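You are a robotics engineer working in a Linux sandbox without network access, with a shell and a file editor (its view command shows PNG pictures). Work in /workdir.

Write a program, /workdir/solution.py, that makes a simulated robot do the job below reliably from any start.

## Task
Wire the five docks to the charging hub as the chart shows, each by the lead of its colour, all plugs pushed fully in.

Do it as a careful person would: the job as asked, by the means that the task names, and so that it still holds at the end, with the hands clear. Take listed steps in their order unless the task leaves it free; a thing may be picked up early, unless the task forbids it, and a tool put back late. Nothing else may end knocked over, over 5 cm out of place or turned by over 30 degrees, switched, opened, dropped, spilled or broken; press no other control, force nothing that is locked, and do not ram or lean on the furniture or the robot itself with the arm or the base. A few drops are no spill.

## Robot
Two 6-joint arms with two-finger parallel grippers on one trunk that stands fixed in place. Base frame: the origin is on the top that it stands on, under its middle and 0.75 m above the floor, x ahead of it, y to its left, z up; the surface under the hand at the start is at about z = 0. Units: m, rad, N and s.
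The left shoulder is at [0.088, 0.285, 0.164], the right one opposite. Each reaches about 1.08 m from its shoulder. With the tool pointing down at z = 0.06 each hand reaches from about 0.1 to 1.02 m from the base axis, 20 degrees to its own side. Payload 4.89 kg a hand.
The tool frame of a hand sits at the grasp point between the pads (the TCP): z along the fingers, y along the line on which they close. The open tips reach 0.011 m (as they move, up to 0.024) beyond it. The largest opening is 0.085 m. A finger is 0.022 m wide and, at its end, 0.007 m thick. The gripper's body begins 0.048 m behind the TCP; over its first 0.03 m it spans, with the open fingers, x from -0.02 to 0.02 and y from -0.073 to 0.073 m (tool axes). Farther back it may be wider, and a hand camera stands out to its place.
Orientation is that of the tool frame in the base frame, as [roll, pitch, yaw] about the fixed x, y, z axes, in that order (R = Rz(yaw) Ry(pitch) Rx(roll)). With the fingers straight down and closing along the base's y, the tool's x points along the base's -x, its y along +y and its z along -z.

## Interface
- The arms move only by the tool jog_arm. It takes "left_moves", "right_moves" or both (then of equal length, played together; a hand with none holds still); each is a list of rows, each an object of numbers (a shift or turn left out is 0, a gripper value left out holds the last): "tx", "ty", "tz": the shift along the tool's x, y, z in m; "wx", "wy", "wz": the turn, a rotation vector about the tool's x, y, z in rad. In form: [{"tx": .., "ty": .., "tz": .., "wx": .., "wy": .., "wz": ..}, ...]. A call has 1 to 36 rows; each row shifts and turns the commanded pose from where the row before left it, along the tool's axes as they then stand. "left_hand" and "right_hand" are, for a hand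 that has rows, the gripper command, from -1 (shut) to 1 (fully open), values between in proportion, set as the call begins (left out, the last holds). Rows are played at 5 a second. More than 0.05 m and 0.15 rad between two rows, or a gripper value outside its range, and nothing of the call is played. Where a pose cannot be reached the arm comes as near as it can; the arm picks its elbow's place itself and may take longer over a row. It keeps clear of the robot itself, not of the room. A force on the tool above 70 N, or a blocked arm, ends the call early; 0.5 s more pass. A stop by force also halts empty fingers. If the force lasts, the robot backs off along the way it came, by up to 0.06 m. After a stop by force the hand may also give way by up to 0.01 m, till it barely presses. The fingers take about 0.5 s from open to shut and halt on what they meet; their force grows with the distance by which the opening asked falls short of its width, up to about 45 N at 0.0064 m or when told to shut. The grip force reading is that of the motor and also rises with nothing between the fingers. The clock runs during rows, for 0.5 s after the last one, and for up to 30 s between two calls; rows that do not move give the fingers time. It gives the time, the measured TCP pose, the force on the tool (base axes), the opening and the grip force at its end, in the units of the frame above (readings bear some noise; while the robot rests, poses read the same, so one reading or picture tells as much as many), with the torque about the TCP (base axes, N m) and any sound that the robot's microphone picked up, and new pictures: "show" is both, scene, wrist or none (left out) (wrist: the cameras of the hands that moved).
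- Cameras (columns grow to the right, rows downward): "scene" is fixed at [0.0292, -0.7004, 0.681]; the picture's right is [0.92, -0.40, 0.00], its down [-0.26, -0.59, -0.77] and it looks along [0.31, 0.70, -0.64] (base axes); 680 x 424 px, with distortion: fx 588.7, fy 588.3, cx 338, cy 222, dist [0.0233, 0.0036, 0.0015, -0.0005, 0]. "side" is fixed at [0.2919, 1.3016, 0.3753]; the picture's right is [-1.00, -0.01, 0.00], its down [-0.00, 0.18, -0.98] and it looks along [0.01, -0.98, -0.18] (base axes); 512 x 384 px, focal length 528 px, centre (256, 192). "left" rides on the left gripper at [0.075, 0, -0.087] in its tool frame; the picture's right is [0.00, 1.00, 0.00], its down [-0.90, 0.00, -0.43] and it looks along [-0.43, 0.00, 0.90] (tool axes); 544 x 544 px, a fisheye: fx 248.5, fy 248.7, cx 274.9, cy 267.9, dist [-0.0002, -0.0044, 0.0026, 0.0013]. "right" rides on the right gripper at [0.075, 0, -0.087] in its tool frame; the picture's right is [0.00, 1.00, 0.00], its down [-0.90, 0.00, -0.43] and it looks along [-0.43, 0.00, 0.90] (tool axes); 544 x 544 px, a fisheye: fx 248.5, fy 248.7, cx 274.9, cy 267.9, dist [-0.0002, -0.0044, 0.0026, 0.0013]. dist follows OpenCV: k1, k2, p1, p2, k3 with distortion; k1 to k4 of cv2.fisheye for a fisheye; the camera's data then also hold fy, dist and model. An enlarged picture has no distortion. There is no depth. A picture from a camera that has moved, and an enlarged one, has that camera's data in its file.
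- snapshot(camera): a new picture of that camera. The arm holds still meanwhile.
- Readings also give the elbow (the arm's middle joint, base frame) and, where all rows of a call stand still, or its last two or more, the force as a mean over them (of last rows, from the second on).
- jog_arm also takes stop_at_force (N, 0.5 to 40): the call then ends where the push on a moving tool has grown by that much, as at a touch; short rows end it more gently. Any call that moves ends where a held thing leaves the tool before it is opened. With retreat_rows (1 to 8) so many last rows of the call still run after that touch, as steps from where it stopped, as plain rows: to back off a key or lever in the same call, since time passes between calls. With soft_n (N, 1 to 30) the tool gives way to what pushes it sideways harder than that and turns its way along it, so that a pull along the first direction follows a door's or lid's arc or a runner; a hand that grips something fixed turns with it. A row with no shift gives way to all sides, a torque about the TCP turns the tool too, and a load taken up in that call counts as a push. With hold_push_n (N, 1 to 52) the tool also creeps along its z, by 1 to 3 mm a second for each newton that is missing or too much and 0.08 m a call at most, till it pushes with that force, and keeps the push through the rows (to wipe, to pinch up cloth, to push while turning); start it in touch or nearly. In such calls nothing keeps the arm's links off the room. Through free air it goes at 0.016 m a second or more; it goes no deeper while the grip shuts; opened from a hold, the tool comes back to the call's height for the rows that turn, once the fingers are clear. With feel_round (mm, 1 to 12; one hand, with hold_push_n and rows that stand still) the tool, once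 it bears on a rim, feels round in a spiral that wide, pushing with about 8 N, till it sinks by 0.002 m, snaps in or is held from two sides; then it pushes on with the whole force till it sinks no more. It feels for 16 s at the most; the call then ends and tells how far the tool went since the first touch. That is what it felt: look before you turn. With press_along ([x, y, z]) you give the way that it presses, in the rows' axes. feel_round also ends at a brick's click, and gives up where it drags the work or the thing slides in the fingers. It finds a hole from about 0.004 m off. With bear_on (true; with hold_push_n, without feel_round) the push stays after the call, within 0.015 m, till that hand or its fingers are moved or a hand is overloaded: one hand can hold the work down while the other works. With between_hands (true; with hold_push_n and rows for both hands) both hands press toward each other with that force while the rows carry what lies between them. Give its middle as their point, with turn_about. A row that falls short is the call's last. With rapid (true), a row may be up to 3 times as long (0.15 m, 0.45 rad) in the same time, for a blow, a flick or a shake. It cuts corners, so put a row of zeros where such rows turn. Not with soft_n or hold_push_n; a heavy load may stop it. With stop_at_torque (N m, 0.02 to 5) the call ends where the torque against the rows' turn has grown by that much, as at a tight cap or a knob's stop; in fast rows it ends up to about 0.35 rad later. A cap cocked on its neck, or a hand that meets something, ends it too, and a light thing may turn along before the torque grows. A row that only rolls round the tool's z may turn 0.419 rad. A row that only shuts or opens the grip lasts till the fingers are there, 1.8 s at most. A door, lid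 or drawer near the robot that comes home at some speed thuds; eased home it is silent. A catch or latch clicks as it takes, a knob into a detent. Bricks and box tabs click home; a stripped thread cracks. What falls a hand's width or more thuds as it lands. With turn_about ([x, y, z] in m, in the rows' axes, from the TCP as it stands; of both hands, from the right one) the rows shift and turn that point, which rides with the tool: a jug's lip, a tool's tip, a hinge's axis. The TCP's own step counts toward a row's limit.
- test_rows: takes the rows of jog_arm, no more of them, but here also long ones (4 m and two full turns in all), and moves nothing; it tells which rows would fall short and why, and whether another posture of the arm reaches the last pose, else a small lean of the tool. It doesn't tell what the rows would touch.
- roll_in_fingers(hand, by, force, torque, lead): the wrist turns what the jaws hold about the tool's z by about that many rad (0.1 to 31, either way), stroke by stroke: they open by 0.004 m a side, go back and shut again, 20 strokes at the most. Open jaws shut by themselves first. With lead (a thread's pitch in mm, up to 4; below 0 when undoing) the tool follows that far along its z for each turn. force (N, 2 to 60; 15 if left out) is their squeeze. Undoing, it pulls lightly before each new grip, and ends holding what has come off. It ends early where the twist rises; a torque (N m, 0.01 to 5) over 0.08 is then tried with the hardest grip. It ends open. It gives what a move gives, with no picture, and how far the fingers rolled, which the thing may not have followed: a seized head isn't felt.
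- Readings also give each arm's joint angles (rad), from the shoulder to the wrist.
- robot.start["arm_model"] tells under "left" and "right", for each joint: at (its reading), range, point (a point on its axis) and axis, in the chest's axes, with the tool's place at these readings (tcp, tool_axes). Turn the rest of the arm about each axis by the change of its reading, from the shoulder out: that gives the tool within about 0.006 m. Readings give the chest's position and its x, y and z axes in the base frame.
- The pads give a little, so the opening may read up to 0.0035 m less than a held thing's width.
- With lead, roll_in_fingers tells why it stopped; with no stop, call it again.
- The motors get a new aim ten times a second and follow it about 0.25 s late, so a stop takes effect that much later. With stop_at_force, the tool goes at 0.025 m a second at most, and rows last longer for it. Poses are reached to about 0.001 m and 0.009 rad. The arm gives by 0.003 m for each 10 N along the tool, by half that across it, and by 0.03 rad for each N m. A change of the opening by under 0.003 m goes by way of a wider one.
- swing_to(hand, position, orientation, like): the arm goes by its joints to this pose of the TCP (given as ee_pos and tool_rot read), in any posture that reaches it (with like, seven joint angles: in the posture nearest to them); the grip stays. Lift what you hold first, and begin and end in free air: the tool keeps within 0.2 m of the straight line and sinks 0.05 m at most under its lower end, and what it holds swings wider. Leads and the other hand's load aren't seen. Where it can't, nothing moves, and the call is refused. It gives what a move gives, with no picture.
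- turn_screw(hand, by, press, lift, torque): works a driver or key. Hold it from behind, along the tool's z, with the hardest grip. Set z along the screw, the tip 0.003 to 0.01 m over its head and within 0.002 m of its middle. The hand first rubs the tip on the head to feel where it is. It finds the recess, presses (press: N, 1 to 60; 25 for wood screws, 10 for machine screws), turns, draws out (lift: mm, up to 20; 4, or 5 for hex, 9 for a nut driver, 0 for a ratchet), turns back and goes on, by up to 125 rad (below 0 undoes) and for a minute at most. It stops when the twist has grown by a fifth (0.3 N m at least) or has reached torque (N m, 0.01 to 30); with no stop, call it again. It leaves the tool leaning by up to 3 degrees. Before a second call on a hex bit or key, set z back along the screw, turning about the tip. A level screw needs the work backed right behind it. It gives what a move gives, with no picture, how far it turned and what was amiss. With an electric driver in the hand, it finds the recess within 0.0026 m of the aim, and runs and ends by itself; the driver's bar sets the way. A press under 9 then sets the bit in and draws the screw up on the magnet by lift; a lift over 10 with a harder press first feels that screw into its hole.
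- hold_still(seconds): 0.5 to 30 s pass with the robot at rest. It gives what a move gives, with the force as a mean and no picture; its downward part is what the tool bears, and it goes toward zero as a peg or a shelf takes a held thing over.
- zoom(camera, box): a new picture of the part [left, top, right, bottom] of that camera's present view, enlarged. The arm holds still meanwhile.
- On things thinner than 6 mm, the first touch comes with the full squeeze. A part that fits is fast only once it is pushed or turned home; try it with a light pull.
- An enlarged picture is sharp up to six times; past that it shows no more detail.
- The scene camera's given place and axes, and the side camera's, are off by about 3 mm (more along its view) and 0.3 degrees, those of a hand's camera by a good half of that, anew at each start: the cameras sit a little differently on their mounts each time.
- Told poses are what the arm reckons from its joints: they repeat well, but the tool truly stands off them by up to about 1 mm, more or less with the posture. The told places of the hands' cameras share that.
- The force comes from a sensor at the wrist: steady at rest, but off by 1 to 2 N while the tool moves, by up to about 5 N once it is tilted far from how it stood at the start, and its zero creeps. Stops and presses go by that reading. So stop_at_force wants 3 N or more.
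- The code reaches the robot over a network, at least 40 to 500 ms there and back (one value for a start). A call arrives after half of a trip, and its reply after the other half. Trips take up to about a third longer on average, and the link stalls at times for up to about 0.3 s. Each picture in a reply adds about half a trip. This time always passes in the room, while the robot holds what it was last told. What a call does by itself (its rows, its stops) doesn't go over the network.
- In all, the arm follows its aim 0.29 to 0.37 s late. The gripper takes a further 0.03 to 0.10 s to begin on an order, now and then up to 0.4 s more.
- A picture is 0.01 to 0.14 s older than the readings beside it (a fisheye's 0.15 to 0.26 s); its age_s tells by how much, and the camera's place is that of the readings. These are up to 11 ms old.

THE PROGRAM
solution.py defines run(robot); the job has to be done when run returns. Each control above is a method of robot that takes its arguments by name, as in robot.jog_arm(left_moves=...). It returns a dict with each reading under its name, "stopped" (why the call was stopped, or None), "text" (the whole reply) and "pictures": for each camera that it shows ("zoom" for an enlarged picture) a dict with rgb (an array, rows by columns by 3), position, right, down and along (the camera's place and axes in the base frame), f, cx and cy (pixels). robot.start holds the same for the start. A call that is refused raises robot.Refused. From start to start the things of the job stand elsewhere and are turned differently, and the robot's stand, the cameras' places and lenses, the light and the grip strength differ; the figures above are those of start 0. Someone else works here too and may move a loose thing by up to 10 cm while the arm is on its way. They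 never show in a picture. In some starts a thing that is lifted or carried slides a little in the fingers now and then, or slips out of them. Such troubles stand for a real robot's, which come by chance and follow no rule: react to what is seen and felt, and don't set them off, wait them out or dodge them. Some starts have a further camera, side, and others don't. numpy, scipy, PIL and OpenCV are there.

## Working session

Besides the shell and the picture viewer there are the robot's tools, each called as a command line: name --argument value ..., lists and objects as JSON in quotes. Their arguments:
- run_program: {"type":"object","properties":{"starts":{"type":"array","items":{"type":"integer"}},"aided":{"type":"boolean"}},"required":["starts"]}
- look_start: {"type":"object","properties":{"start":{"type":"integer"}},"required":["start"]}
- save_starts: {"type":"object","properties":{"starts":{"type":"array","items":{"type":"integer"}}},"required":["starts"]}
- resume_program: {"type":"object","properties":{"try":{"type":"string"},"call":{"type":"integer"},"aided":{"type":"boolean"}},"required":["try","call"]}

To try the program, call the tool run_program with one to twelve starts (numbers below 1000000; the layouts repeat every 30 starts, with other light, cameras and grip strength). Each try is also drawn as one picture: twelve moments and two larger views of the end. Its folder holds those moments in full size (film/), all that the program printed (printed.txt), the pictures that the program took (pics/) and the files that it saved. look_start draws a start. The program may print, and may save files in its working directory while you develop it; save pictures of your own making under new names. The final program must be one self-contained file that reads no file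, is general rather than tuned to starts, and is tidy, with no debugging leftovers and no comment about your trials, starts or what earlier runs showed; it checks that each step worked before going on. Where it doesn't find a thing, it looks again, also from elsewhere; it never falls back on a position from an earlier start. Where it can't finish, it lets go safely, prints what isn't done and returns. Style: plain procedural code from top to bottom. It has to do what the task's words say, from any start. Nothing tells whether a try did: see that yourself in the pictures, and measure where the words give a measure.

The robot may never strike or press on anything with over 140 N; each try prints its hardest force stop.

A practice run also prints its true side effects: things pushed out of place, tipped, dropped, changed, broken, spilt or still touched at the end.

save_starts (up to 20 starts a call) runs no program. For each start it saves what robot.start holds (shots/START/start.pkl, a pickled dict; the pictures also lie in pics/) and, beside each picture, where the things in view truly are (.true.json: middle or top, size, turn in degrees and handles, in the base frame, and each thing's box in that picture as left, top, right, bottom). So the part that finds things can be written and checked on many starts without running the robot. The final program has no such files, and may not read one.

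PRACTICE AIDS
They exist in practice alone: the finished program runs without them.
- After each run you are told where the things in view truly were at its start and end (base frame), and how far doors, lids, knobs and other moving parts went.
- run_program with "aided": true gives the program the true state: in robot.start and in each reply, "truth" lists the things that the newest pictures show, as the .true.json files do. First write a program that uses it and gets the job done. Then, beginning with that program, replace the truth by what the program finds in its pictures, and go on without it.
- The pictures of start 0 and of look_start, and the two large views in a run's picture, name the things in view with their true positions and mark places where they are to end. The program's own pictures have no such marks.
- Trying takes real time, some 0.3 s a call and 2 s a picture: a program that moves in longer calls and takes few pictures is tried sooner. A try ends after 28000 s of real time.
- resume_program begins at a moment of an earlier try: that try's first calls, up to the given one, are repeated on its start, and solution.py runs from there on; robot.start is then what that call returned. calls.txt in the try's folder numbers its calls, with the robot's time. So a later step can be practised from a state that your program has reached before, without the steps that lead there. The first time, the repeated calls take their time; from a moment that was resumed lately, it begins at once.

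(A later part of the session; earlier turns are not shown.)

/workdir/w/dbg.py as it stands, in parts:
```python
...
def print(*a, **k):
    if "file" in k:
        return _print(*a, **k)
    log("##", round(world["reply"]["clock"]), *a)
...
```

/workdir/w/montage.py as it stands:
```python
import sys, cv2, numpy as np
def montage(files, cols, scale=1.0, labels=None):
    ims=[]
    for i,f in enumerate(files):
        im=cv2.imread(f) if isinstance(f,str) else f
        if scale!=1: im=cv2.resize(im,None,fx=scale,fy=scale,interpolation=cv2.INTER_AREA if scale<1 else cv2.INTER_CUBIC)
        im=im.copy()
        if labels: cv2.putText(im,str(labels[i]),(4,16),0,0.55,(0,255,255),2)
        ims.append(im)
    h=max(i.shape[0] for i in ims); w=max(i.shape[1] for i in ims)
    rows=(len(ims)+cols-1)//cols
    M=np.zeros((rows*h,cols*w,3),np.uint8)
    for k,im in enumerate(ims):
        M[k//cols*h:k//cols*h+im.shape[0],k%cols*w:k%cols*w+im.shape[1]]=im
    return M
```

```bash
cd /workdir; for s in 30 31 34 45; do echo "=== $s"; grep '^##' runs/011_start$s/log.txt | cut -c1-190; done; ls -la --time-style=full-iso runs/011_start*/log.txt
```

```text
=== 30
## 79 [('yellow', np.float64(0.0), [0.1121, -0.1352]), ('blue', np.float64(0.08), [0.1125, 0.135]), ('red', np.float64(0.04), [0.1123, 0.2699]), ('green', np.float64(-0.04), [0.1122, 0.0002]
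## 83 yellow hub wide False True ['left'] [0.368  0.1626 0.0045] -88.0 0.01
## inhand pic 28 centre(along,across,up) [ 16.7   0.4 -19.3] yaw -178.0 tilt 90 hand tilt 55.4 w 0.0168
## inhand pic 29 centre(along,across,up) [ 16.1   0.2 -19.6] yaw 90.0 tilt 0 hand tilt -35.0 w 0.0168
## 156 wide extra -0.0 depth 9.1 ['snap'] off [1.5171 0.7432]
## 165 yellow dock round False True [] [ 0.2452 -0.1764  0.0055] -154.0 0.01
## 181 yellow lead, dock end: the fingers came down on something
## 186 yellow dock round False True [] [ 0.2442 -0.1766  0.0055] -154.0 0.01
## 196 yellow lead, dock end: the fingers came down on something
## 201 yellow dock round False True [] [ 0.2441 -0.1767  0.0055] -154.0 0.01
## inhand pic 39 centre(along,across,up) [  0.8  -0.1 -21. ] yaw 116.0 tilt 90 hand tilt -0.4 w 0.0108
## 232 yellow dock round False True ['right', 'left'] [0.1569 0.0417 0.0055] 149.0 0.01
## inhand pic 43 centre(along,across,up) [ 16.9  -0.2 -18.4] yaw 58.0 tilt 90 hand tilt 54.8 w 0.0108
## inhand pic 44 centre(along,across,up) [ 17.3  -0.4 -18.9] yaw 115.0 tilt 2 hand tilt -35.2 w 0.0108
## 272 round extra -0.3 depth 10.7 ['snap'] off [-1.0359 -0.6397]
## 281 blue hub wide False True [] [0.1669 0.0788 0.0045] -106.0 0.01
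## inhand pic 49 centre(along,across,up) [  0.3  -0.1 -20.5] yaw 164.0 tilt 90 hand tilt -0.1 w 0.0168
## 336 blue hub wide False True ['right', 'left'] [0.2691 0.0516 0.0045] 101.0 0.0
## inhand pic 54 centre(along,across,up) [ 16.4  -0.4 -18.2] yaw 11.0 tilt 86 hand tilt 54.8 w 0.0168
## inhand pic 55 centre(along,across,up) [ 15.7   0.1 -19.2] yaw 90.0 tilt 3 hand tilt -34.7 w 0.0168
## 405 wide extra -0.4 depth 9.4 ['snap'] off [-1.2268 -0.3566]
## 414 blue dock round False True [] [0.3301 0.2215 0.0055] 95.0 0.01
## inhand pic 59 centre(along,across,up) [ -0.3   0.7 -20. ] yaw -175.0 tilt 90 hand tilt -0.0 w 0.0108
## 452 blue dock round False True ['left', 'right'] [0.3722 0.3    0.0055] 91.0 0.0
## inhand pic 63 centre(along,across,up) [ 16.1   0.8 -18.2] yaw -180.0 tilt 90 hand tilt 55.1 w 0.0108
## inhand pic 64 centre(along,across,up) [ 15.8   0.3 -17.9] yaw -85.0 tilt 0 hand tilt -35.1 w 0.0108
## 494 round extra -0.9 depth 10.5 ['snap'] off [-0.3455 -0.3765]
## 502 red hub wide False True [] [0.2088 0.1587 0.0045] -72.0 0.0
## inhand pic 69 centre(along,across,up) [ -0.1   0.8 -20.3] yaw -163.0 tilt 90 hand tilt -0.1 w 0.0168
## 561 red hub wide False True ['left', 'right'] [0.142  0.1509 0.0045] 110.0 0.01
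## inhand pic 73 centre(along,across,up) [ 17.    0.5 -17.1] yaw 21.0 tilt 81 hand tilt 55.1 w 0.0172
## inhand pic 74 centre(along,across,up) [ 17.5   0.3 -17.3] yaw 90.0 tilt 9 hand tilt -35.1 w 0.0172
## 623 wide extra 0.4 depth 9.0 ['snap'] off [-0.7049 -0.1567]
## 632 red dock flat False True ['left', 'right'] [0.2326 0.226  0.004 ] 147.0 0.01
## inhand pic 78 centre(along,across,up) [ 15.2   0.5 -19.8] yaw -123.0 tilt 90 hand tilt 55.1 w 0.0128
## inhand pic 79 centre(along,across,up) [ 14.7   0.6 -19.8] yaw -90.0 tilt 1 hand tilt -34.9 w 0.0128
## 669 flat extra 0.6 depth 6.8 ['snap'] off [-0.0889  0.0356]
## 679 green hub wide False False [] [ 0.1927 -0.1296  0.0045] 81.0 0.01
## inhand pic 84 centre(along,across,up) [  1.4  -0.1 -24.1] yaw -9.0 tilt 90 hand tilt 0.2 w 0.0172
## 730 green hub wide False True ['left'] [ 0.296  -0.1504  0.0045] 93.0 0.0
## inhand pic 89 centre(along,across,up) [ 16.2   0.2 -18.7] yaw 3.0 tilt 83 hand tilt 54.6 w 0.0172
## inhand pic 90 centre(along,across,up) [ 16.8   0.2 -17.8] yaw 90.0 tilt 6 hand tilt -35.3 w 0.0172
## 800 wide extra 0.4 depth 9.2 ['snap'] off [-0.661  -0.1569]
## 809 green dock flat False True [] [0.244  0.1623 0.004 ] 141.0 0.01
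## inhand pic 94 centre(along,across,up) [ -0.6   0.2 -21.7] yaw 51.0 tilt 90 hand tilt -0.1 w 0.0128
## 838 green dock flat False True [] [0.2044 0.0978 0.004 ] 165.0 0.01
## inhand pic 98 centre(along,across,up) [ -1.4  -0.1 -21.4] yaw 75.0 tilt 90 hand tilt 0.4 w 0.0132
## 868 green dock flat False True ['left', 'right'] [0.1761 0.0304 0.004 ] -173.0 0.01
## inhand pic 102 centre(along,across,up) [ 15.3   0.7 -20.4] yaw 97.0 tilt 90 hand tilt 55.1 w 0.0128
## inhand pic 103 centre(along,across,up) [ 15.9   0.4 -19.7] yaw 90.0 tilt 0 hand tilt -35.4 w 0.0128
## 919 flat extra 0.8 depth 7.3 [] off [ 3.258  -1.3293]
## inhand pic 104 centre(along,across,up) [ 13.3  -0.1 -19.8] yaw 91.0 tilt 9 hand tilt -34.8 w 0.0132
## 937 flat extra -1.5 depth 5.8 ['snap'] off [ 1.958  -0.9293]
## 945 white hub wide False True [] [ 0.181  -0.0382  0.0045] 57.0 0.02
## CAP
=== 31
## 64 [('yellow', np.float64(0.0), [0.1115, -0.1354]), ('blue', np.float64(0.08), [0.1122, 0.1346]), ('red', np.float64(0.04), [0.1123, 0.2695]), ('green', np.float64(-0.04), [0.1123, -0.000
## 67 yellow hub wide False True ['left', 'right'] [0.3872 0.0642 0.0045] -102.0 0.01
## inhand pic 28 centre(along,across,up) [ 17.6  -0.6 -18.7] yaw 166.0 tilt 90 hand tilt 55.0 w 0.0172
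## inhand pic 29 centre(along,across,up) [ 17.6  -0.5 -19.9] yaw 91.0 tilt 1 hand tilt -35.1 w 0.0172
## 111 wide extra 1.5 depth 9.5 ['snap'] off [-0.7401 -0.6355]
## 118 yellow dock round False True ['left', 'right'] [0.1973 0.1405 0.0055] 133.0 0.01
## inhand pic 33 centre(along,across,up) [ 16.4  -0.6 -16.6] yaw 48.0 tilt 80 hand tilt 54.9 w 0.0108
## inhand pic 34 centre(along,across,up) [ 16.3   0.2 -16.8] yaw 120.0 tilt 8 hand tilt -34.7 w 0.0108
## 162 round extra -0.5 depth 10.4 ['snap'] off [ 1.6168 -0.8672]
## 170 blue hub wide False True [] [ 0.1945 -0.0035  0.0045] -73.0 0.01
## inhand pic 39 centre(along,across,up) [  0.9  -0.5 -20.3] yaw -163.0 tilt 90 hand tilt -0.0 w 0.0172
## 207 blue hub wide False True ['left', 'right'] [ 0.1976 -0.1015  0.0045] -85.0 0.01
## inhand pic 43 centre(along,across,up) [ 17.1   0.5 -17.4] yaw -176.0 tilt 83 hand tilt 55.1 w 0.0168
## inhand pic 44 centre(along,across,up) [ 16.6  -0.5 -17.1] yaw 90.0 tilt 6 hand tilt -35.0 w 0.0168
## 251 wide extra 0.2 depth 9.0 ['snap'] off [-0.9871 -0.2354]
## 258 blue dock round False False [] [0.3442 0.2546 0.0055] 95.0 0.01
## inhand pic 48 centre(along,across,up) [  0.1  -0.1 -23.3] yaw 5.0 tilt 90 hand tilt 0.4 w 0.0108
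## 286 blue dock round False True ['left', 'right'] [0.1641 0.0594 0.0055] -170.0 0.0
## inhand pic 52 centre(along,across,up) [ 16.6  -0.  -18.5] yaw 100.0 tilt 90 hand tilt 54.7 w 0.0108
## inhand pic 53 centre(along,across,up) [ 17.    0.3 -18.3] yaw 134.0 tilt 1 hand tilt -34.9 w 0.0108
## 317 round extra -0.6 depth 10.0 ['snap'] off [0.0772 0.0298]
## 324 red hub wide False True ['left', 'right'] [0.2298 0.1214 0.0045] -118.0 0.01
## inhand pic 58 centre(along,across,up) [ 15.6   0.1 -19.3] yaw 152.0 tilt 90 hand tilt 55.3 w 0.0168
## inhand pic 59 centre(along,across,up) [ 16.2  -0.3 -19.4] yaw 91.0 tilt 0 hand tilt -34.8 w 0.0168
## 367 wide extra -0.0 depth 9.5 ['snap'] off [-0.5636 -0.7355]
## 374 red dock flat False True [] [0.206  0.0716 0.004 ] 165.0 0.01
## inhand pic 63 centre(along,across,up) [ -1.9   0.4 -21.5] yaw -105.0 tilt 90 hand tilt 0.4 w 0.0127
## 400 red dock flat False True ['left', 'right'] [0.2518 0.1482 0.004 ] 144.0 0.01
## inhand pic 67 centre(along,across,up) [ 15.   -0.2 -19.4] yaw -124.0 tilt 90 hand tilt 54.8 w 0.0133
## inhand pic 68 centre(along,across,up) [ 15.5   0.4 -20.2] yaw -91.0 tilt 1 hand tilt -34.9 w 0.0133
## 435 flat extra 0.4 depth 7.0 ['snap'] off [ 0.9588 -1.1883]
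## 446 green hub wide True False [] [ 0.217  -0.2886  0.0085] 105.0 0.03
## 446 green lead, hub end: no hand gets at the plug
## 451 green hub wide True False [] [ 0.2171 -0.2886  0.0085] 105.0 0.03
## 451 green lead, hub end: no hand gets at the plug
## 457 green hub wide True False [] [ 0.2172 -0.2888  0.0085] 105.0 0.03
## 457 green lead, hub end: no hand gets at the plug
## 463 green hub wide True False [] [ 0.2169 -0.2888  0.0085] 105.0 0.03
## 463 green lead, hub end: no hand gets at the plug
## 469 green hub wide False True [] [ 0.1737 -0.3041  0.0045] 105.0 0.05
## 469 green lead, hub end: no hand gets at the plug
## 472 white hub wide False True [] [ 0.2598 -0.2275  0.0045] 97.0 0.01
## inhand pic 99 centre(along,across,up) [ -0.4  -0.7 -20.7] yaw 7.0 tilt 90 hand tilt 0.2 w 0.0168
## 525 white hub wide False True [] [ 0.2704 -0.1938  0.0045] -119.0 0.01
## inhand pic 105 centre(along,across,up) [  2.5   0.4 -17.5] yaw 151.0 tilt 74 hand tilt -0.3 w 0.0172
## 565 white hub wide False True ['right'] [ 0.2713 -0.2042  0.0045] -78.0 0.01
## inhand pic 110 centre(along,across,up) [ 17.3   0.2 -15.6] yaw -169.0 tilt 72 hand tilt 55.1 w 0.0168
## inhand pic 111 centre(along,across,up) [ 17.5  -0.5 -15.4] yaw 90.0 tilt 17 hand tilt -34.9 w 0.0168
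## 630 wide extra 0.2 depth 5.5 [] off [-2.9932  0.9643]
## inhand pic 112 centre(along,across,up) [ 16.9  -0.1 -15.6] yaw 90.0 tilt 14 hand tilt -35.1 w 0.0168
## 649 wide extra 0.2 depth 7.3 [] off [-1.7932  2.0643]
## 652 white lead, hub end: the plug did not go in
## 688 white hub wide False True [] [ 0.2159 -0.1948  0.0045] -43.0 0.01
## inhand pic 117 centre(along,across,up) [  2.9  -0.2 -15.6] yaw -131.0 tilt 91 hand tilt 0.1 w 0.0172
## 727 white hub wide True False [] [ 0.1972 -0.1463  0.0085] -79.0 0.02
## inhand pic 123 centre(along,across,up) [  0.5  -0.  -16.9] yaw -18.0 tilt 91 hand tilt -0.0 w 0.0092
=== 34
## 74 [('yellow', np.float64(0.0), [0.1125, -0.1349]), ('blue', np.float64(0.08), [0.1121, 0.1349]), ('red', np.float64(0.04), [0.1118, 0.2701]), ('green', np.float64(-0.04), [0.1121, -0.000
## 77 yellow hub wide False True [] [0.3394 0.1688 0.0045] -78.0 0.01
## inhand pic 28 centre(along,across,up) [  1.3   0.1 -21. ] yaw -168.0 tilt 91 hand tilt 0.1 w 0.0173
## 134 yellow hub wide False True [] [0.2194 0.0319 0.0045] 76.0 0.01
## inhand pic 32 centre(along,across,up) [  0.7   0.3 -18.4] yaw -13.0 tilt 78 hand tilt -0.1 w 0.0169
## 186 yellow hub wide False True ['left'] [ 0.2463 -0.0751  0.0045] -64.0 0.01
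## inhand pic 36 centre(along,across,up) [ 15.6  -0.1 -16. ] yaw -154.0 tilt 72 hand tilt 55.3 w 0.0169
## inhand pic 37 centre(along,across,up) [ 15.9  -0.3 -15.1] yaw 90.0 tilt 16 hand tilt -34.8 w 0.0169
## 250 wide extra -1.7 depth 3.9 [] off [-3.0586  1.491 ]
## inhand pic 38 centre(along,across,up) [ 15.5  -0.2 -14.6] yaw 90.0 tilt 17 hand tilt -34.9 w 0.0169
## 277 wide extra -1.2 depth 5.0 [] off [-1.7586  1.191 ]
## 281 yellow lead, hub end: the plug did not go in
## 315 yellow hub wide False True ['left', 'right'] [ 0.2138 -0.0222  0.0045] -106.0 0.01
## inhand pic 42 centre(along,across,up) [ 14.1  -0.1 -11.8] yaw 164.0 tilt 61 hand tilt 55.3 w 0.0169
## inhand pic 43 centre(along,across,up) [ 15.   -0.3 -11.9] yaw 90.0 tilt 26 hand tilt -35.2 w 0.0169
## 365 wide extra -3.7 depth 2.9 [] off [-1.5586  0.191 ]
## inhand pic 44 centre(along,across,up) [ 14.8  -0.6 -11.6] yaw 90.0 tilt 23 hand tilt -34.8 w 0.0169
## 390 wide extra -3.1 depth 3.8 [] off [-2.2586  1.091 ]
## 394 yellow lead, hub end: the plug did not go in
## 429 yellow hub wide False True [] [0.2282 0.0022 0.0045] 61.0 0.01
## 443 yellow lead, hub end: the fingers hold 9 mm in place of 17 mm
## 448 blue hub wide False True [] [0.2064 0.101  0.0045] -67.0 0.01
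## inhand pic 52 centre(along,across,up) [  0.2   0.2 -20.4] yaw -157.0 tilt 90 hand tilt 0.1 w 0.0173
## 502 blue hub wide False True ['left', 'right'] [0.1335 0.1411 0.0045] 108.0 0.01
## inhand pic 56 centre(along,across,up) [ 16.8   0.2 -17.4] yaw 19.0 tilt 79 hand tilt 55.0 w 0.0169
## inhand pic 57 centre(along,across,up) [ 16.5  -0.4 -17.4] yaw 90.0 tilt 8 hand tilt -34.9 w 0.0169
## 569 wide extra -0.1 depth 9.1 ['snap'] off [0.0441 0.091 ]
## 577 blue dock round False True ['left'] [0.2271 0.3364 0.0055] 122.0 0.01
## inhand pic 61 centre(along,across,up) [ 17.4   0.4 -18.9] yaw 32.0 tilt 90 hand tilt 55.3 w 0.0108
## inhand pic 62 centre(along,across,up) [ 16.7  -0.4 -18.7] yaw 115.0 tilt 1 hand tilt -34.9 w 0.0108
## 614 round extra -0.2 depth 9.9 ['snap'] off [-0.5985  0.3817]
## 622 red hub wide False True [] [0.0756 0.055  0.0045] -52.0 0.02
## 622 red lead, hub end: no hand gets at the plug
## 626 red hub wide False True [] [0.0752 0.055  0.0045] -52.0 0.02
## 626 red lead, hub end: no hand gets at the plug
## 626 red hub wide False True [] [0.0752 0.055  0.0045] -52.0 0.02
## 626 red lead, hub end: no hand gets at the plug
## 626 red hub wide False True [] [0.0752 0.055  0.0045] -52.0 0.02
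## 626 red lead, hub end: no hand gets at the plug
## 626 red hub wide False True [] [0.0752 0.055  0.0045] -52.0 0.02
## 626 red lead, hub end: no hand gets at the plug
## 636 green hub wide False True [] [ 0.1507 -0.0656  0.0045] 77.0 0.01
## inhand pic 82 centre(along,across,up) [  0.6  -0.  -20.9] yaw -13.0 tilt 90 hand tilt -0.1 w 0.0173
## 692 green hub wide True False [] [ 0.1329 -0.1494  0.0085] -86.0 0.01
## inhand pic 86 centre(along,across,up) [ -0.7   0.5 -16.6] yaw -173.0 tilt 90 hand tilt -0.0 w 0.0094
## 744 green hub wide True False [] [ 0.1507 -0.124   0.0085] -99.0 0.01
## inhand pic 90 centre(along,across,up) [  2.2   0.2 -16.7] yaw -150.0 tilt 90 hand tilt -0.1 w 0.0094
## 800 green hub wide False True ['right', 'left'] [0.157  0.0754 0.0045] 126.0 0.01
## inhand pic 94 centre(along,across,up) [ 16.5  -0.4 -18.7] yaw -145.0 tilt 90 hand tilt 55.0 w 0.0173
## inhand pic 95 centre(along,across,up) [ 15.8  -0.3 -18.5] yaw -89.0 tilt 1 hand tilt -34.8 w 0.0173
## 869 wide extra 3.1 depth 12.8 ['snap'] off [-0.9099  0.4909]
## 878 green dock flat False True [] [0.2157 0.1505 0.004 ] 151.0 0.01
## inhand pic 99 centre(along,across,up) [ -0.2   0.2 -20.4] yaw 61.0 tilt 85 hand tilt -0.1 w 0.0133
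## 911 green dock flat False True ['left', 'right'] [0.1534 0.1016 0.004 ] 145.0 0.01
## inhand pic 103 centre(along,across,up) [ 16.    0.1 -18.8] yaw 55.0 tilt 87 hand tilt 54.8 w 0.013
## inhand pic 104 centre(along,across,up) [ 15.3   0.2 -19.1] yaw 90.0 tilt 2 hand tilt -35.0 w 0.013
## 948 flat extra 1.1 depth 7.3 ['snap'] off [-0.9688  0.0454]
## CAP
=== 45
## 78 [('yellow', np.float64(0.0), [0.1124, -0.1351]), ('blue', np.float64(0.08), [0.1122, 0.1349]), ('red', np.float64(0.04), [0.1121, 0.2698]), ('green', np.float64(-0.04), [0.1124, -0.000
## 82 yellow hub wide False True [] [0.247  0.1778 0.0045] -97.0 0.01
## inhand pic 28 centre(along,across,up) [ -0.   -0.3 -21.5] yaw 173.0 tilt 90 hand tilt -0.4 w 0.0168
## 127 yellow hub wide False True ['left'] [ 0.1688 -0.0763  0.0045] -100.0 0.01
## inhand pic 32 centre(along,across,up) [ 16.1  -0.2 -17.8] yaw 169.0 tilt 84 hand tilt 55.0 w 0.0168
## inhand pic 33 centre(along,across,up) [ 17.3  -0.4 -17.8] yaw 90.0 tilt 5 hand tilt -34.8 w 0.0172
## 176 wide extra 0.6 depth 9.3 ['snap'] off [-0.2332 -0.7834]
## 183 yellow dock round False True ['left', 'right'] [0.0789 0.1216 0.0055] 160.0 0.01
## inhand pic 37 centre(along,across,up) [ 16.5  -0.4 -18.1] yaw -109.0 tilt 89 hand tilt 54.8 w 0.0109
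## inhand pic 38 centre(along,across,up) [ 16.9   0.2 -17.6] yaw -79.0 tilt 2 hand tilt -35.1 w 0.0109
## 219 round extra 0.1 depth 9.9 ['snap'] off [-0.4942 -1.2284]
## 227 blue hub wide False True [] [0.1263 0.0656 0.0045] -85.0 0.01
## inhand pic 43 centre(along,across,up) [  1.2  -0.6 -20.1] yaw -175.0 tilt 91 hand tilt -0.1 w 0.0172
## 269 blue hub wide False True ['left', 'right'] [ 0.1701 -0.0729  0.0045] -103.0 0.01
## inhand pic 48 centre(along,across,up) [ 16.7   0.1 -18.3] yaw 167.0 tilt 84 hand tilt 55.3 w 0.0168
## inhand pic 49 centre(along,across,up) [ 17.2   0.2 -18.4] yaw 90.0 tilt 6 hand tilt -35.3 w 0.0168
## 320 wide extra 0.8 depth 9.7 ['snap'] off [-1.2282 -1.0833]
## 328 blue dock round False True ['left'] [0.2152 0.3499 0.0055] 112.0 0.01
## inhand pic 53 centre(along,across,up) [ 16.2   0.3 -18.2] yaw 22.0 tilt 90 hand tilt 54.9 w 0.0109
## inhand pic 54 centre(along,across,up) [ 16.9  -0.3 -18.4] yaw 128.0 tilt 1 hand tilt -35.3 w 0.0109
## 365 round extra -0.5 depth 10.3 ['snap'] off [-0.5478 -0.9303]
## 373 red hub wide False True [] [0.0159 0.1119 0.0045] -105.0 0.03
## inhand pic 59 centre(along,across,up) [  1.3  -0.2 -21.2] yaw 165.0 tilt 90 hand tilt -0.0 w 0.0172
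## 409 red lead, hub end: the left hand did not arrive: out of reach
## 410 the left hand did not arrive: out of reach
## 437 red hub wide False True [] [ 0.1465 -0.036   0.0045] 90.0 0.01
## inhand pic 64 centre(along,across,up) [  2.4   0.  -18.2] yaw 2.0 tilt 82 hand tilt -0.4 w 0.0172
## 479 red hub wide True False [] [0.1576 0.0687 0.0085] 101.0 0.01
## inhand pic 68 centre(along,across,up) [  3.2   0.1 -16.7] yaw 30.0 tilt 90 hand tilt 0.1 w 0.0094
## 522 red hub wide False True [] [0.1546 0.1812 0.0045] 79.0 0.01
## inhand pic 73 centre(along,across,up) [  0.5   0.6 -19.9] yaw 169.0 tilt 90 hand tilt -0.0 w 0.0172
## 565 red hub wide False True ['left', 'right'] [0.1447 0.1256 0.0045] 99.0 0.01
## inhand pic 78 centre(along,across,up) [ 16.6   0.2 -18.1] yaw -170.0 tilt 86 hand tilt 55.1 w 0.0168
## 585 red lead, hub end: no place for the lead's other end
## 612 green hub wide False False [] [ 0.1733 -0.1233  0.0045] 104.0 0.06
## inhand pic 82 centre(along,across,up) [ -1.6   0.1 -22.6] yaw 14.0 tilt 95 hand tilt -0.3 w 0.0172
## 669 green hub wide True False [] [0.2264 0.2228 0.0085] 119.0 0.03
## 680 green lead, hub end: from close by the plug lies differently
## 692 green hub wide True False [] [0.2262 0.2218 0.0085] 119.0 0.03
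## 699 green lead, hub end: from close by the plug lies differently
## 712 green hub flat False False [] [0.2269 0.2234 0.004 ] 116.0 0.01
## inhand pic 111 centre(along,across,up) [  2.   -0.1 -19.2] yaw 25.0 tilt 78 hand tilt -0.0 w 0.0133
## 757 green hub wide False False [] [ 0.1961 -0.0777  0.0045] -73.0 0.02
## inhand pic 116 centre(along,across,up) [  0.7  -0.1 -21.2] yaw -163.0 tilt 79 hand tilt 0.1 w 0.0172
## 813 white hub wide True False [] [ 0.1256 -0.11    0.0085] 112.0 0.02
## 824 white lead, hub end: from close by the plug lies differently
## 830 white hub wide True False [] [ 0.1259 -0.1092  0.0085] 112.0 0.02
## 837 white lead, hub end: from close by the plug lies differently
## 843 white hub wide True False [] [ 0.1257 -0.1095  0.0085] 112.0 0.02
## 850 white lead, hub end: from close by the plug lies differently
## 855 white hub wide True False [] [ 0.1259 -0.1095  0.0085] 112.0 0.02
## 862 white lead, hub end: from close by the plug lies differently
## 868 white hub wide True False [] [ 0.1258 -0.1095  0.0085] 112.0 0.02
## 875 white lead, hub end: from close by the plug lies differently
-rw-r--r-- 1 agent agent 49341 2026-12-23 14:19:33.382184751 +0000 runs/011_start30/log.txt
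-rw-r--r-- 1 agent agent 48073 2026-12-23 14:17:32.434789246 +0000 runs/011_start31/log.txt
-rw-r--r-- 1 agent agent 46312 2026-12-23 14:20:58.774188833 +0000 runs/011_start34/log.txt
-rw-r--r-- 1 agent agent 47041 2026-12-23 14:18:06.734180609 +0000 runs/011_start45/log.txt
```

```bash
cd /workdir; cat src/60_plugs.py src/65_survey.py; cat w/off.py; cat w/pk.py; cat w/truth.py
```

```text
# ---------------------------------------------------------------- seeing plugs

# Logarithmic colour against the table's wood: red over green, blue over green, brightness.
TINTS = {
    "wood": (0.0, 0.0, 0.0), "shade": (0.0, 0.0, -0.7), "dark": (-0.1, 0.3, -1.0), "grey": (-0.1, 0.3, -0.4),
    "white": (-0.11, 0.31, 0.3), "red": (0.55, 0.2, -0.45), "green": (-0.58, -0.06, 0.0),
    "blue": (-0.42, 0.72, -0.25), "yellow": (0.06, -0.48, 0.15),
}
# Places in a plug's middle plane: ahead of its body's front face, and across.
AHEAD, ACROSS = grid(np.array([-0.014, 0.0]), [1, 0], [0, 1], (0.056, 0.03), 0.0005).transpose(2, 0, 1)


def log_colour(image):
    red, green, blue = np.moveaxis(np.log(np.asarray(image, np.float32) + 8), -1, 0)
    return np.stack([red - green, blue - green, green], axis=-1)


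def wood_in(image):
    """The table's colour: yellower than most else in a picture, but less so than a yellow lead."""
    colours = log_colour(cv2.blur(image, (3, 3))[::3, ::3]).reshape(-1, 3)
    colours = colours[colours[:, 2] >= min(3.9, np.median(colours[:, 2]))]
    low, high = np.percentile(colours[:, 1], [18, 45])
    return np.median(colours[(colours[:, 1] >= low) & (colours[:, 1] <= high)], axis=0)


def tint_shares(image, wood):
    """For each tint, how surely each pixel has it."""
    colour = log_colour(cv2.GaussianBlur(image, (0, 0), 0.8)) - wood
    apart = np.array([(((colour - tint) * [1, 1, 0.4]) ** 2).sum(axis=-1) for tint in TINTS.values()], np.float32)
    odds = np.exp((apart.min(axis=0) - apart) / 0.03)
    return dict(zip(TINTS, odds / odds.sum(axis=0)))


def behind_fixture(view, points):
    """Which points a view cannot show for the hub, the docks and what stands behind them."""
    start, ends = to_station(eye(view)[0]), to_station(points)
    hidden = np.zeros(points.shape[:-1], bool)
    for box in world["fixtures"]:
        crossings = np.array([(corner - start) / (ends - start + 1e-9) for corner in box])
        enters, leaves = crossings.min(axis=0).max(axis=-1), crossings.max(axis=0).min(axis=-1)
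        hidden |= (enters < leaves) & (enters < 1)
    return hidden


def table_map(view):
    """The table before the docks as a view shows it: points, tint shares, and where it is hidden."""
    points, image = top_view(view, [0.24, 0.0, 0.005], (0.72, 1.3), 0.0015)
    hidden = behind_fixture(view, points) | (image.max(axis=2) < 12)
    wood = wood_in(top_view(view, eye(view)[0] * [1, 1, 0], (0.3, 0.4), 0.002)[1])
    colour = log_colour(image) - wood
    woody = ((abs(colour) < [0.22, 0.22, 0.6]).all(axis=2) & ~hidden).astype(np.float32)[..., None]
    local = cv2.blur(colour * woody, (45, 45)) / (cv2.blur(woody, (45, 45))[..., None] + 0.02)
    return points, tint_shares(image, wood + local), hidden


def plug_spots(table, colour):
    """Places where a blob of the colour might be a plug, the likeliest first."""
    points, shares, hidden = table
    size, step = (0.045, 0.045), 0.0015
    core, ring = disc_shape(size, step, 0.009), disc_shape(size, step, 0.044) - disc_shape(size, step, 0.03)
    score = cv2.filter2D(shares[colour], -1, core / core.sum() - ring / ring.sum()) - 0.2 * hidden
    score -= 0.5 * cv2.filter2D(1 - shares["wood"] - shares["shade"], -1, ring / ring.sum())
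    spots = []
    while len(spots) < 6:
        row, column, best = peak(score)
        if best < 0.2:
            break
        spots.append(grid_point(points, row, column))
        score[np.linalg.norm(points - spots[-1], axis=2) < 0.022] = 0
    return spots


def plug_outline(width, longer=0.0):
    """A plug's coloured part as seen from above, and how much each place counts."""
    body = np.minimum(width / 2 - abs(ACROSS), BODY / 2 + longer - abs(AHEAD + BODY / 2))
    neck = np.minimum(np.interp(AHEAD, [-0.037, -0.035, -BODY], [0.0019, 0.0026, 0.0033]) - abs(ACROSS), -0.01 - AHEAD)
    metal = (AHEAD > 0.0005) & (AHEAD < 0.012) & (abs(ACROSS) < 0.008)
    return np.clip(np.maximum(body, neck) / 0.0012 + 0.5, 0, 1), ~metal


def fit_outline(view, share, front, way, normal, width):
    """Slides and turns a plug's outline in a plane till it fits the pixels of its colour."""
    across = np.cross(normal, way)
    sight = sight_line(view, front)[1]

    def placed(guess):
        turned = np.cos(guess[2]) * way + np.sin(guess[2]) * across
        return front + guess[0] * way + guess[1] * across, turned

    def misses(guess):
        middle, turned = placed(guess)
        points = middle + AHEAD[..., None] * turned + ACROSS[..., None] * np.cross(normal, turned)
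        outline, counts = plug_outline(guess[3], 0.0035 * abs(sight @ turned / (sight @ normal)))
        return (sample(view, points, share) - outline)[counts]

    steps = np.array([0.0003, 0.0003, 0.015, 0.0003])
    fit = least_squares(misses, [0, 0, 0, width], x_scale=steps, max_nfev=25, ftol=1e-3, jac=lambda guess: np.array(
        [(misses(guess + step) - misses(guess - step)) / (2 * step.sum()) for step in np.diag(steps)]).T)
    front, way = placed(fit.x)
    return {"front": front, "way": way, "seen width": fit.x[3],
            "misfit": 2 * fit.cost / max(plug_outline(fit.x[3])[0].sum(), 1)}


def spot_plug(view, colour, spot, kinds):
    """The plug of this colour near a spot in an enlarged view: its place, way, kind and lie; or None."""
    shares = tint_shares(view["rgb"], wood_in(view["rgb"]))
    share = cv2.GaussianBlur(shares[colour], (0, 0), 1.5)
    inner, outer = plug_outline(0.009)[0], plug_outline(0.02)[0]
    around = (1 - outer) * plug_outline(0.02)[1]
    pattern = (inner / inner.sum() - around / around.sum())[::2, ::2].astype(np.float32)
    guesses = []
    for yaw in np.radians(np.arange(0, 360, 10)):
        points = grid(spot, heading(yaw), heading(yaw + np.pi / 2), (0.09, 0.06), 0.001)
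        row, column, score = peak(cv2.matchTemplate(sample(view, points, share), pattern, cv2.TM_CCORR))
        guesses.append((score, grid_point(points, row - AHEAD[0, 0] / 0.001, column - ACROSS[0, 0] / 0.001), heading(yaw)))
    best = max(guesses, key=lambda guess: guess[0])
    opposite = max((guess for guess in guesses if guess[2] @ best[2] < -0.8), key=lambda guess: guess[0])
    plug = min((fit_outline(view, share, front, way, UP, 0.013) for _, front, way in (best, opposite)),
               key=lambda fit: fit["misfit"])
    sight = sight_line(view, plug["front"])[1]
    slant = abs(sight @ np.cross(UP, plug["way"]) / sight[2])
    lies = []
    for kind in kinds:
        width, thick = PLUGS[kind]["width"], PLUGS[kind]["thick"]
        if kind == "round":
            lies.append((width * np.hypot(1, slant), kind, False, thick))
        else:
            lies += [(width + slant * (thick - 0.002), kind, False, thick), (thick + slant * (width - 0.002), kind, True, width)]
    width, kind, on_edge, height = min(lies, key=lambda lie: abs(lie[0] - plug["seen width"]) + 0.0005 * lie[2])
    plug.update(colour=colour, kind=kind, on_edge=on_edge, front=at_height(view, plug["front"], spot[2] - 0.005 + height / 2),
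                off=plug["seen width"] - width, view=view, shares=shares)
    return plug if plug["misfit"] < 0.45 and abs(plug["off"]) < 0.003 else None


# ---------------------------------------------------------------- the survey

# Boxes in the station's frame that the arms keep out of: hub, docks, docked things, the leaning chart.
FIXTURES = np.array([
    [[-0.036, -0.125, 0.0], [0.024, 0.125, DECK]],
    [[0.088, -0.32, 0.0], [0.21, 0.32, DECK]],
    [[0.15, -0.32, 0.0], [0.21, 0.32, 0.19]],
    [[0.23, -0.36, 0.0], [0.5, 0.36, 0.15]],
    [[0.29, -0.36, 0.0], [0.5, 0.36, 0.28]],
])


def stand(place, tilt, yaw, among=None):
    """Brings a hand's camera to a place, fingers open. Returns that hand, or None if neither gets there."""
    for hand in among or hands():
        pose = camera_pose(hand, place, tilt, yaw)
        if reachable(hand, pose):
            try:
                travel(hand, pose)
            except Trouble as trouble:
                print(trouble)
                continue
            if world["reply"][hand + "_grip_width"] < 0.07:
                set_fingers(hand, 0.085)
            return hand
    return None


def find_station():
    """Sets the station's frame roughly and returns the rough places of the docks' sockets."""
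    for place in ([0.33, 0.0, 0.42], [0.42, -0.1, 0.45], [0.42, 0.1, 0.45], [0.25, 0.0, 0.45]):
        hand = stand(place, 0.0, np.pi)
        if hand:
            view = snapshot(hand)
            sockets = spot_docks(view) if spot_hub(view) else None
            if sockets:
                world["fixtures"] = FIXTURES
                return sockets
            set_station([0, 0], 0.0)
    raise Trouble("the hub and its docks are not to be seen")


def measure_hub():
    """Looks at the ports from several sides with each hand; this also calibrates the cameras."""
    middle, sightings = from_station([0, 0, DECK]), []
    for hand in hands():
        for turn, height in ((0, 0.33), (1.2, 0.33), (1.2, 0.17), (0, 0.17), (-1.2, 0.17), (-1.2, 0.33)):
            if stand(middle + height * UP, 0.2, world["yaw"] + np.pi + turn, [hand]):
                sightings += spot_ports(zoom(hand, middle, 0.3 * height + 0.005))
    if len(sightings) < 15 or fit_hub(sightings) > 0.0015:
        raise Trouble("the hub's ports could not be measured")
    return [{"place": place, "kind": "wide"} for place in port_places([*world["origin"][:2], world["yaw"]])]


def measure_dock(rough):
    """A dock's socket, with the lettering on the dock's front."""
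    for offset in ([-0.13, 0, 0.17], [-0.11, 0, 0.22], [-0.12, 0.08, 0.2], [-0.12, -0.08, 0.2], [-0.15, 0, 0.3]):
        hand = stand(rough + world["axes"] @ offset, -0.3, world["yaw"] + np.pi)
        if hand:
            view = zoom(hand, rough - 0.01 * world["axes"][:, 0], 0.06)
            socket = spot_socket(view, rough)
            name = dock_name(view, socket["place"]) if socket else None
            if name is not None:
                return {**socket, "name": name}
    raise Trouble("a dock's socket or name could not be made out")


def zoom_on(hand, patches):
    points = np.reshape(patches, (-1, 3))
    return zoom(hand, points.mean(axis=0), 0.55 * np.ptp(points, axis=0).max() + 0.02)


def read_chart(ports, docks):
    """The leads that the chart asks for, each with its colour, port and dock."""
    yaw = world["yaw"] + np.pi
    for aside, high in ((0.0, 0.0), (0.08, 0.03), (-0.08, 0.03), (0.0, 0.06), (0.15, 0.0), (-0.15, 0.0)):
        hand = stand(from_station([0.0, aside / 3, 0.34 + high]), 0.1, yaw)
        view = hand and zoom(hand, from_station([0, 0, DECK]), 0.105)
        hand = hand and stand(from_station([0.1, aside, 0.42 + high]), -0.55, yaw)
        rows = hand and spot_chart(snapshot(hand))
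        if not rows:
            continue
        numbers = zoom_on(hand, [row["number"] for row in rows])
        names = zoom_on(hand, [row["name"] for row in rows])
        port_of = pair_up([lettering(sample(numbers, row["number"]), light=True) for row in rows],
                          [port_number(view, port["place"]) for port in ports])
        dock_of = pair_up([lettering(sample(names, row["name"])) for row in rows], [dock["name"] for dock in docks])
        if port_of is not None and dock_of is not None:
            return [{"colour": row["colour"], "hub": ports[port], "dock": docks[dock]}
                    for row, port, dock in zip(rows, port_of, dock_of)]
    raise Trouble("the chart could not be read")


import glob, json, os, sys
import numpy as np, cv2
G={}
src=''.join(open(f).read() for f in sorted(glob.glob('/workdir/src/*.py')))
exec(compile(src,'srcall','exec'),globals())
np.set_printoptions(precision=4, suppress=True, linewidth=200)
from montage import montage
def load_view(f,hand=None):
    f=f.replace('.png','')
    p=json.load(open(f+'.json'))
    p['rgb']=cv2.imread(f+'.png')[:,:,::-1].copy()
    if hand is None: hand='left' if f.endswith('left') else 'right'
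    return as_view(hand,p)
def fresh():
    world.clear(); world.update({"camera error":{h:np.zeros(6) for h in SIDE},"origin":np.zeros(3),"axes":np.eye(3),"yaw":0.0,"wiring":[]})
def pics(run):
    return [x for x in sorted(glob.glob(f'/workdir/runs/{run}/pics/*.png')) if '/000_' not in x]
def bgr(im,gain=1): 
    im=np.clip(np.asarray(im,float)*gain,0,255).astype(np.uint8)
    return im[:,:,::-1].copy() if im.ndim==3 else cv2.cvtColor(im,cv2.COLOR_GRAY2BGR)
def records(run):
    fs=pics(run); rs=[json.loads(l) for l in open(f'/workdir/runs/{run}/truth.jsonl')]
    assert len(fs)==len(rs),(len(fs),len(rs))
    T={}
    for f,r in zip(fs,rs):
        r['file']=f
        for t in r['truth'] or []: T[t['name']]=t
        r['T']=dict(T)
    return rs
def view_of(r): return load_view(r['file'],r['hand'])
def restore(r):
    fresh(); set_station(r['origin'],r['yaw'])
    for h in SIDE: world['camera error'][h]=np.array(r['cam'][h])
FIX=np.array([[[-0.036,-0.125,0],[0.023,0.125,0.03]],[[0.088,-0.32,0],[0.2,0.32,0.033]],[[0.15,-0.32,0],[0.2,0.32,0.19]],[[0.23,-0.35,0],[0.5,0.35,0.15]],[[0.29,-0.35,0],[0.5,0.35,0.28]]])
def true_front(t):
    a=np.radians(t['yaw'])+np.pi/2; L=t['size'][2]
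    return np.array(t['centre'])+heading(a)*(0.036-L/2),a
def calibrate(rs):
    restore(rs[1]); S=[]
    for r in rs:
        if r['tag'].startswith('cal'): S+=spot_ports(view_of(r))
    fit_hub(S); world['fixtures']=FIX
# usage: pk.py run:pic,pic run:pic ... [cols scale]
from off import *
fs=[];lab=[];cols=6;sc=0.5
for a in sys.argv[1:]:
    if a.startswith('c='): cols=int(a[2:]); continue
    if a.startswith('s='): sc=float(a[2:]); continue
    run,ps=a.split(':'); P=pics(run)
    for p in ps.split(','):
        for q in (range(int(p.split('-')[0]),int(p.split('-')[1])+1) if '-' in p[1:] else [int(p)]):
            fs.append(P[q-1] if q>0 else P[q]); lab.append(f"{run.split('start')[1]} p{q}")
cv2.imwrite('m.png',montage(fs,cols,sc,lab))
import json,glob
def things(i):
    d={}
    for f in sorted(glob.glob(f'/workdir/shots/{i}/pics/*.true.json')):
        for t in json.load(open(f))['things']: d[t['name']]=t
    return d
```

```bash
cd /workdir/w; python3 pk.py 011_start34:36,37,42,43,56,57,94,95,103,104 011_start31:110,111 c=4 s=0.7; python3 -c "
import cv2;print(cv2.imread('m.png').shape)"; sed -n '/## 165/,/## 186/p' ../runs/011_start30/log.txt | cut -c1-260
```

```text
(1143, 1524, 3)
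## 165 yellow dock round False True [] [ 0.2452 -0.1764  0.0055] -154.0 0.01
  [76] t=171.2 left n=17 [0.421  0.561  0.3599] [  0.1   0.1 179.9] F=[0.3, -0.2, -0.2] w=0.0848  
  [77] t=175.1 right n=14 [ 0.2561 -0.1709  0.0659] [  -0.2   -0.  -153.7] F=[-0.8, -0.1, 0.7] w=0.0852  
  [78] t=176.7 right n=2 [ 0.2562 -0.1709  0.066 ] [  -0.2   -0.  -153.7] F=[-0.8, -0.1, 1.1] w=0.0416 {'right_hand': -0.0117647058823529} 
  [79] pic32 zoom {'camera': 'right', 'box': [211, 215, 331, 334]}
  [80] t=179.1 right n=3 [ 0.2554 -0.1708  0.0455] [  -0.2   -0.  -153.7] F=[-0.6, -0.2, 0.2] w=0.0216 {'right_hand': -0.48235294117647065} 
  [81] t=181.0 right n=3 [ 0.2558 -0.1699  0.0306] [   0.3    0.1 -153.7] F=[-0.7, 0.1, -0.2] w=0.0216 {'stop_at_force': 6} ["stopped in row 2 (right hand): the force on the tool changed by as much as was asked; the commanded pose now lies on the row's line, a
## 181 yellow lead, dock end: the fingers came down on something
  [82] t=183.8 right n=9 [ 0.3116 -0.1259  0.2841] [  -0.1    6.  -179.8] F=[-1.4, -0.4, -0.5] w=0.0216  
  [83] t=186.1 right n=2 [ 0.3116 -0.1258  0.2841] [  -0.1    6.  -179.8] F=[-1.5, -0.3, -0.4] w=0.0852 {'right_hand': 1.0} 
  [84] pic33 snapshot {'camera': 'right'}
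  [85] pic34 zoom {'camera': 'right', 'box': [198, 146, 288, 236]}
## 186 yellow dock round False True [] [ 0.2442 -0.1766  0.0055] -154.0 0.01
```

View /workdir/w/m.png

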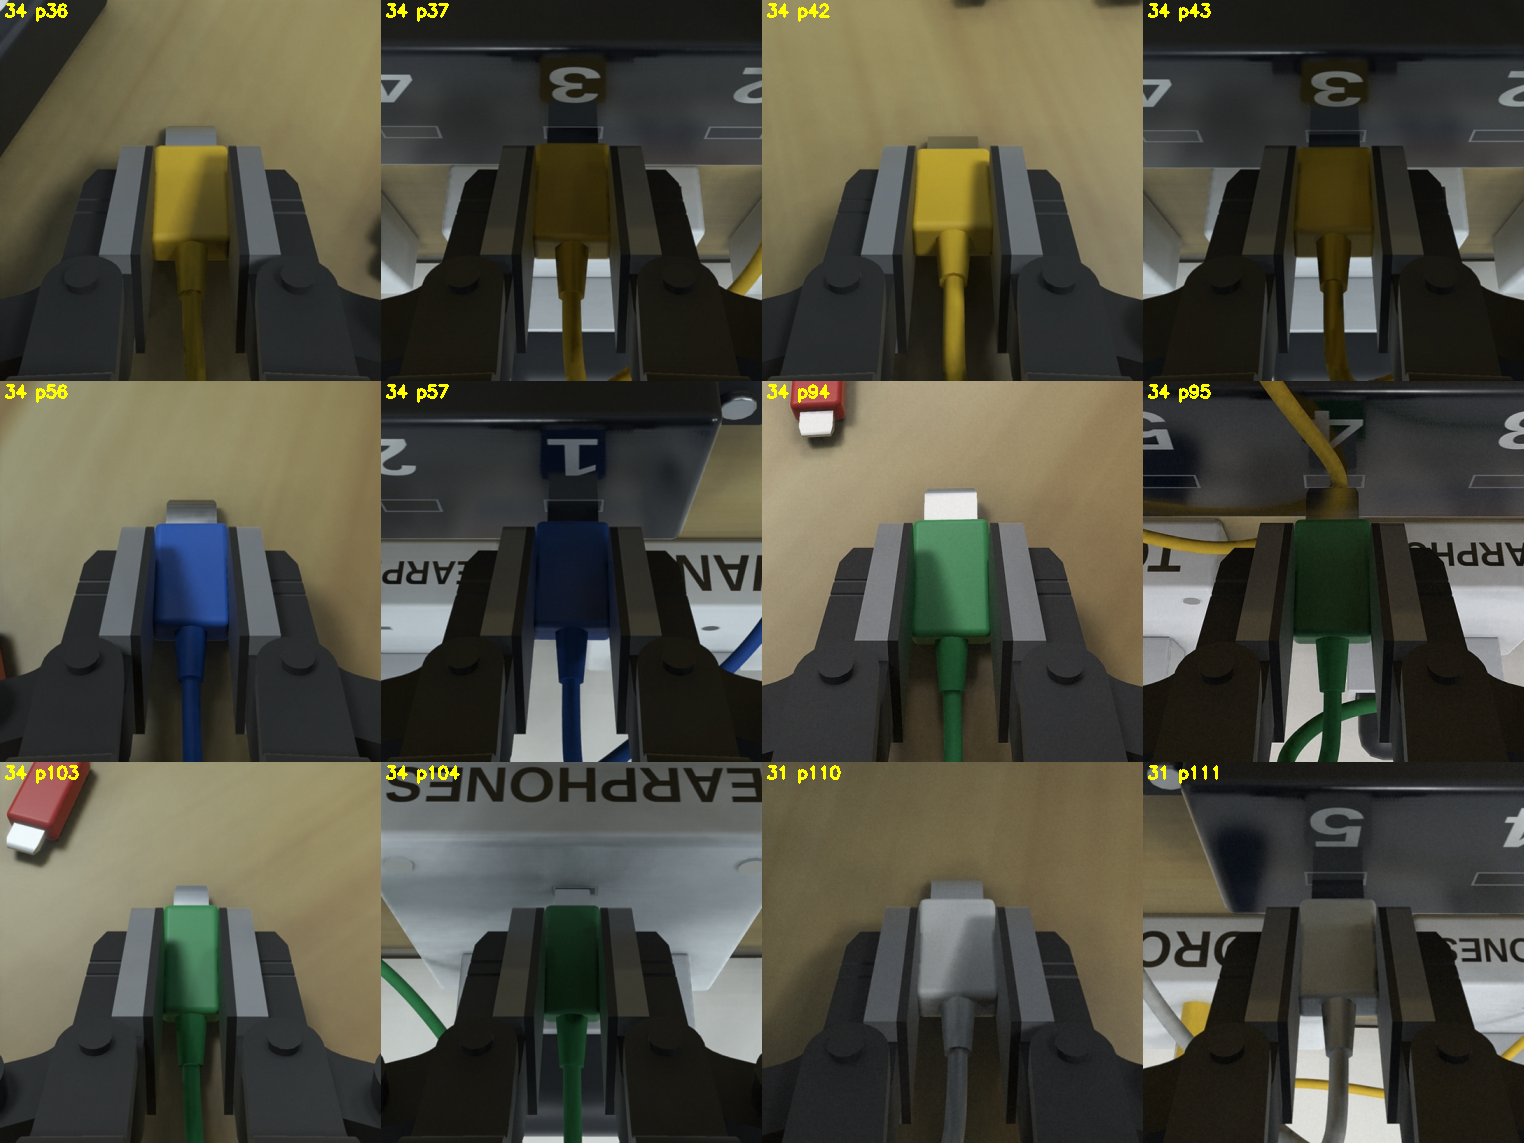

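```bash
cd /workdir/w; python3 pk.py 011_start30:25,30,32,-1 011_start31:25,-2 011_start34:25,-2 011_start45:25,-2 c=4 s=0.9; python3 -c "
import cv2;print(cv2.imread('m.png').shape)"; grep -n "stopped in row 2" ../runs/011_start30/log.txt | head -3 | cut -c1-600
```

```text
(1470, 1960, 3)
87:  [81] t=181.0 right n=3 [ 0.2558 -0.1699  0.0306] [   0.3    0.1 -153.7] F=[-0.7, 0.1, -0.2] w=0.0216 {'stop_at_force': 6} ["stopped in row 2 (right hand): the force on the tool changed by as much as was asked; the commanded pose now lies on the row's line, as far along as the tool got"]
98:  [90] t=196.4 right n=3 [ 0.2561 -0.1697  0.0302] [   0.2   -0.3 -153.8] F=[-0.8, -0.1, -0.2] w=0.0224 {'stop_at_force': 6} ["stopped in row 2 (right hand): the force on the tool changed by as much as was asked; the commanded pose now lies on the row's line, as far along as the tool got"]
```

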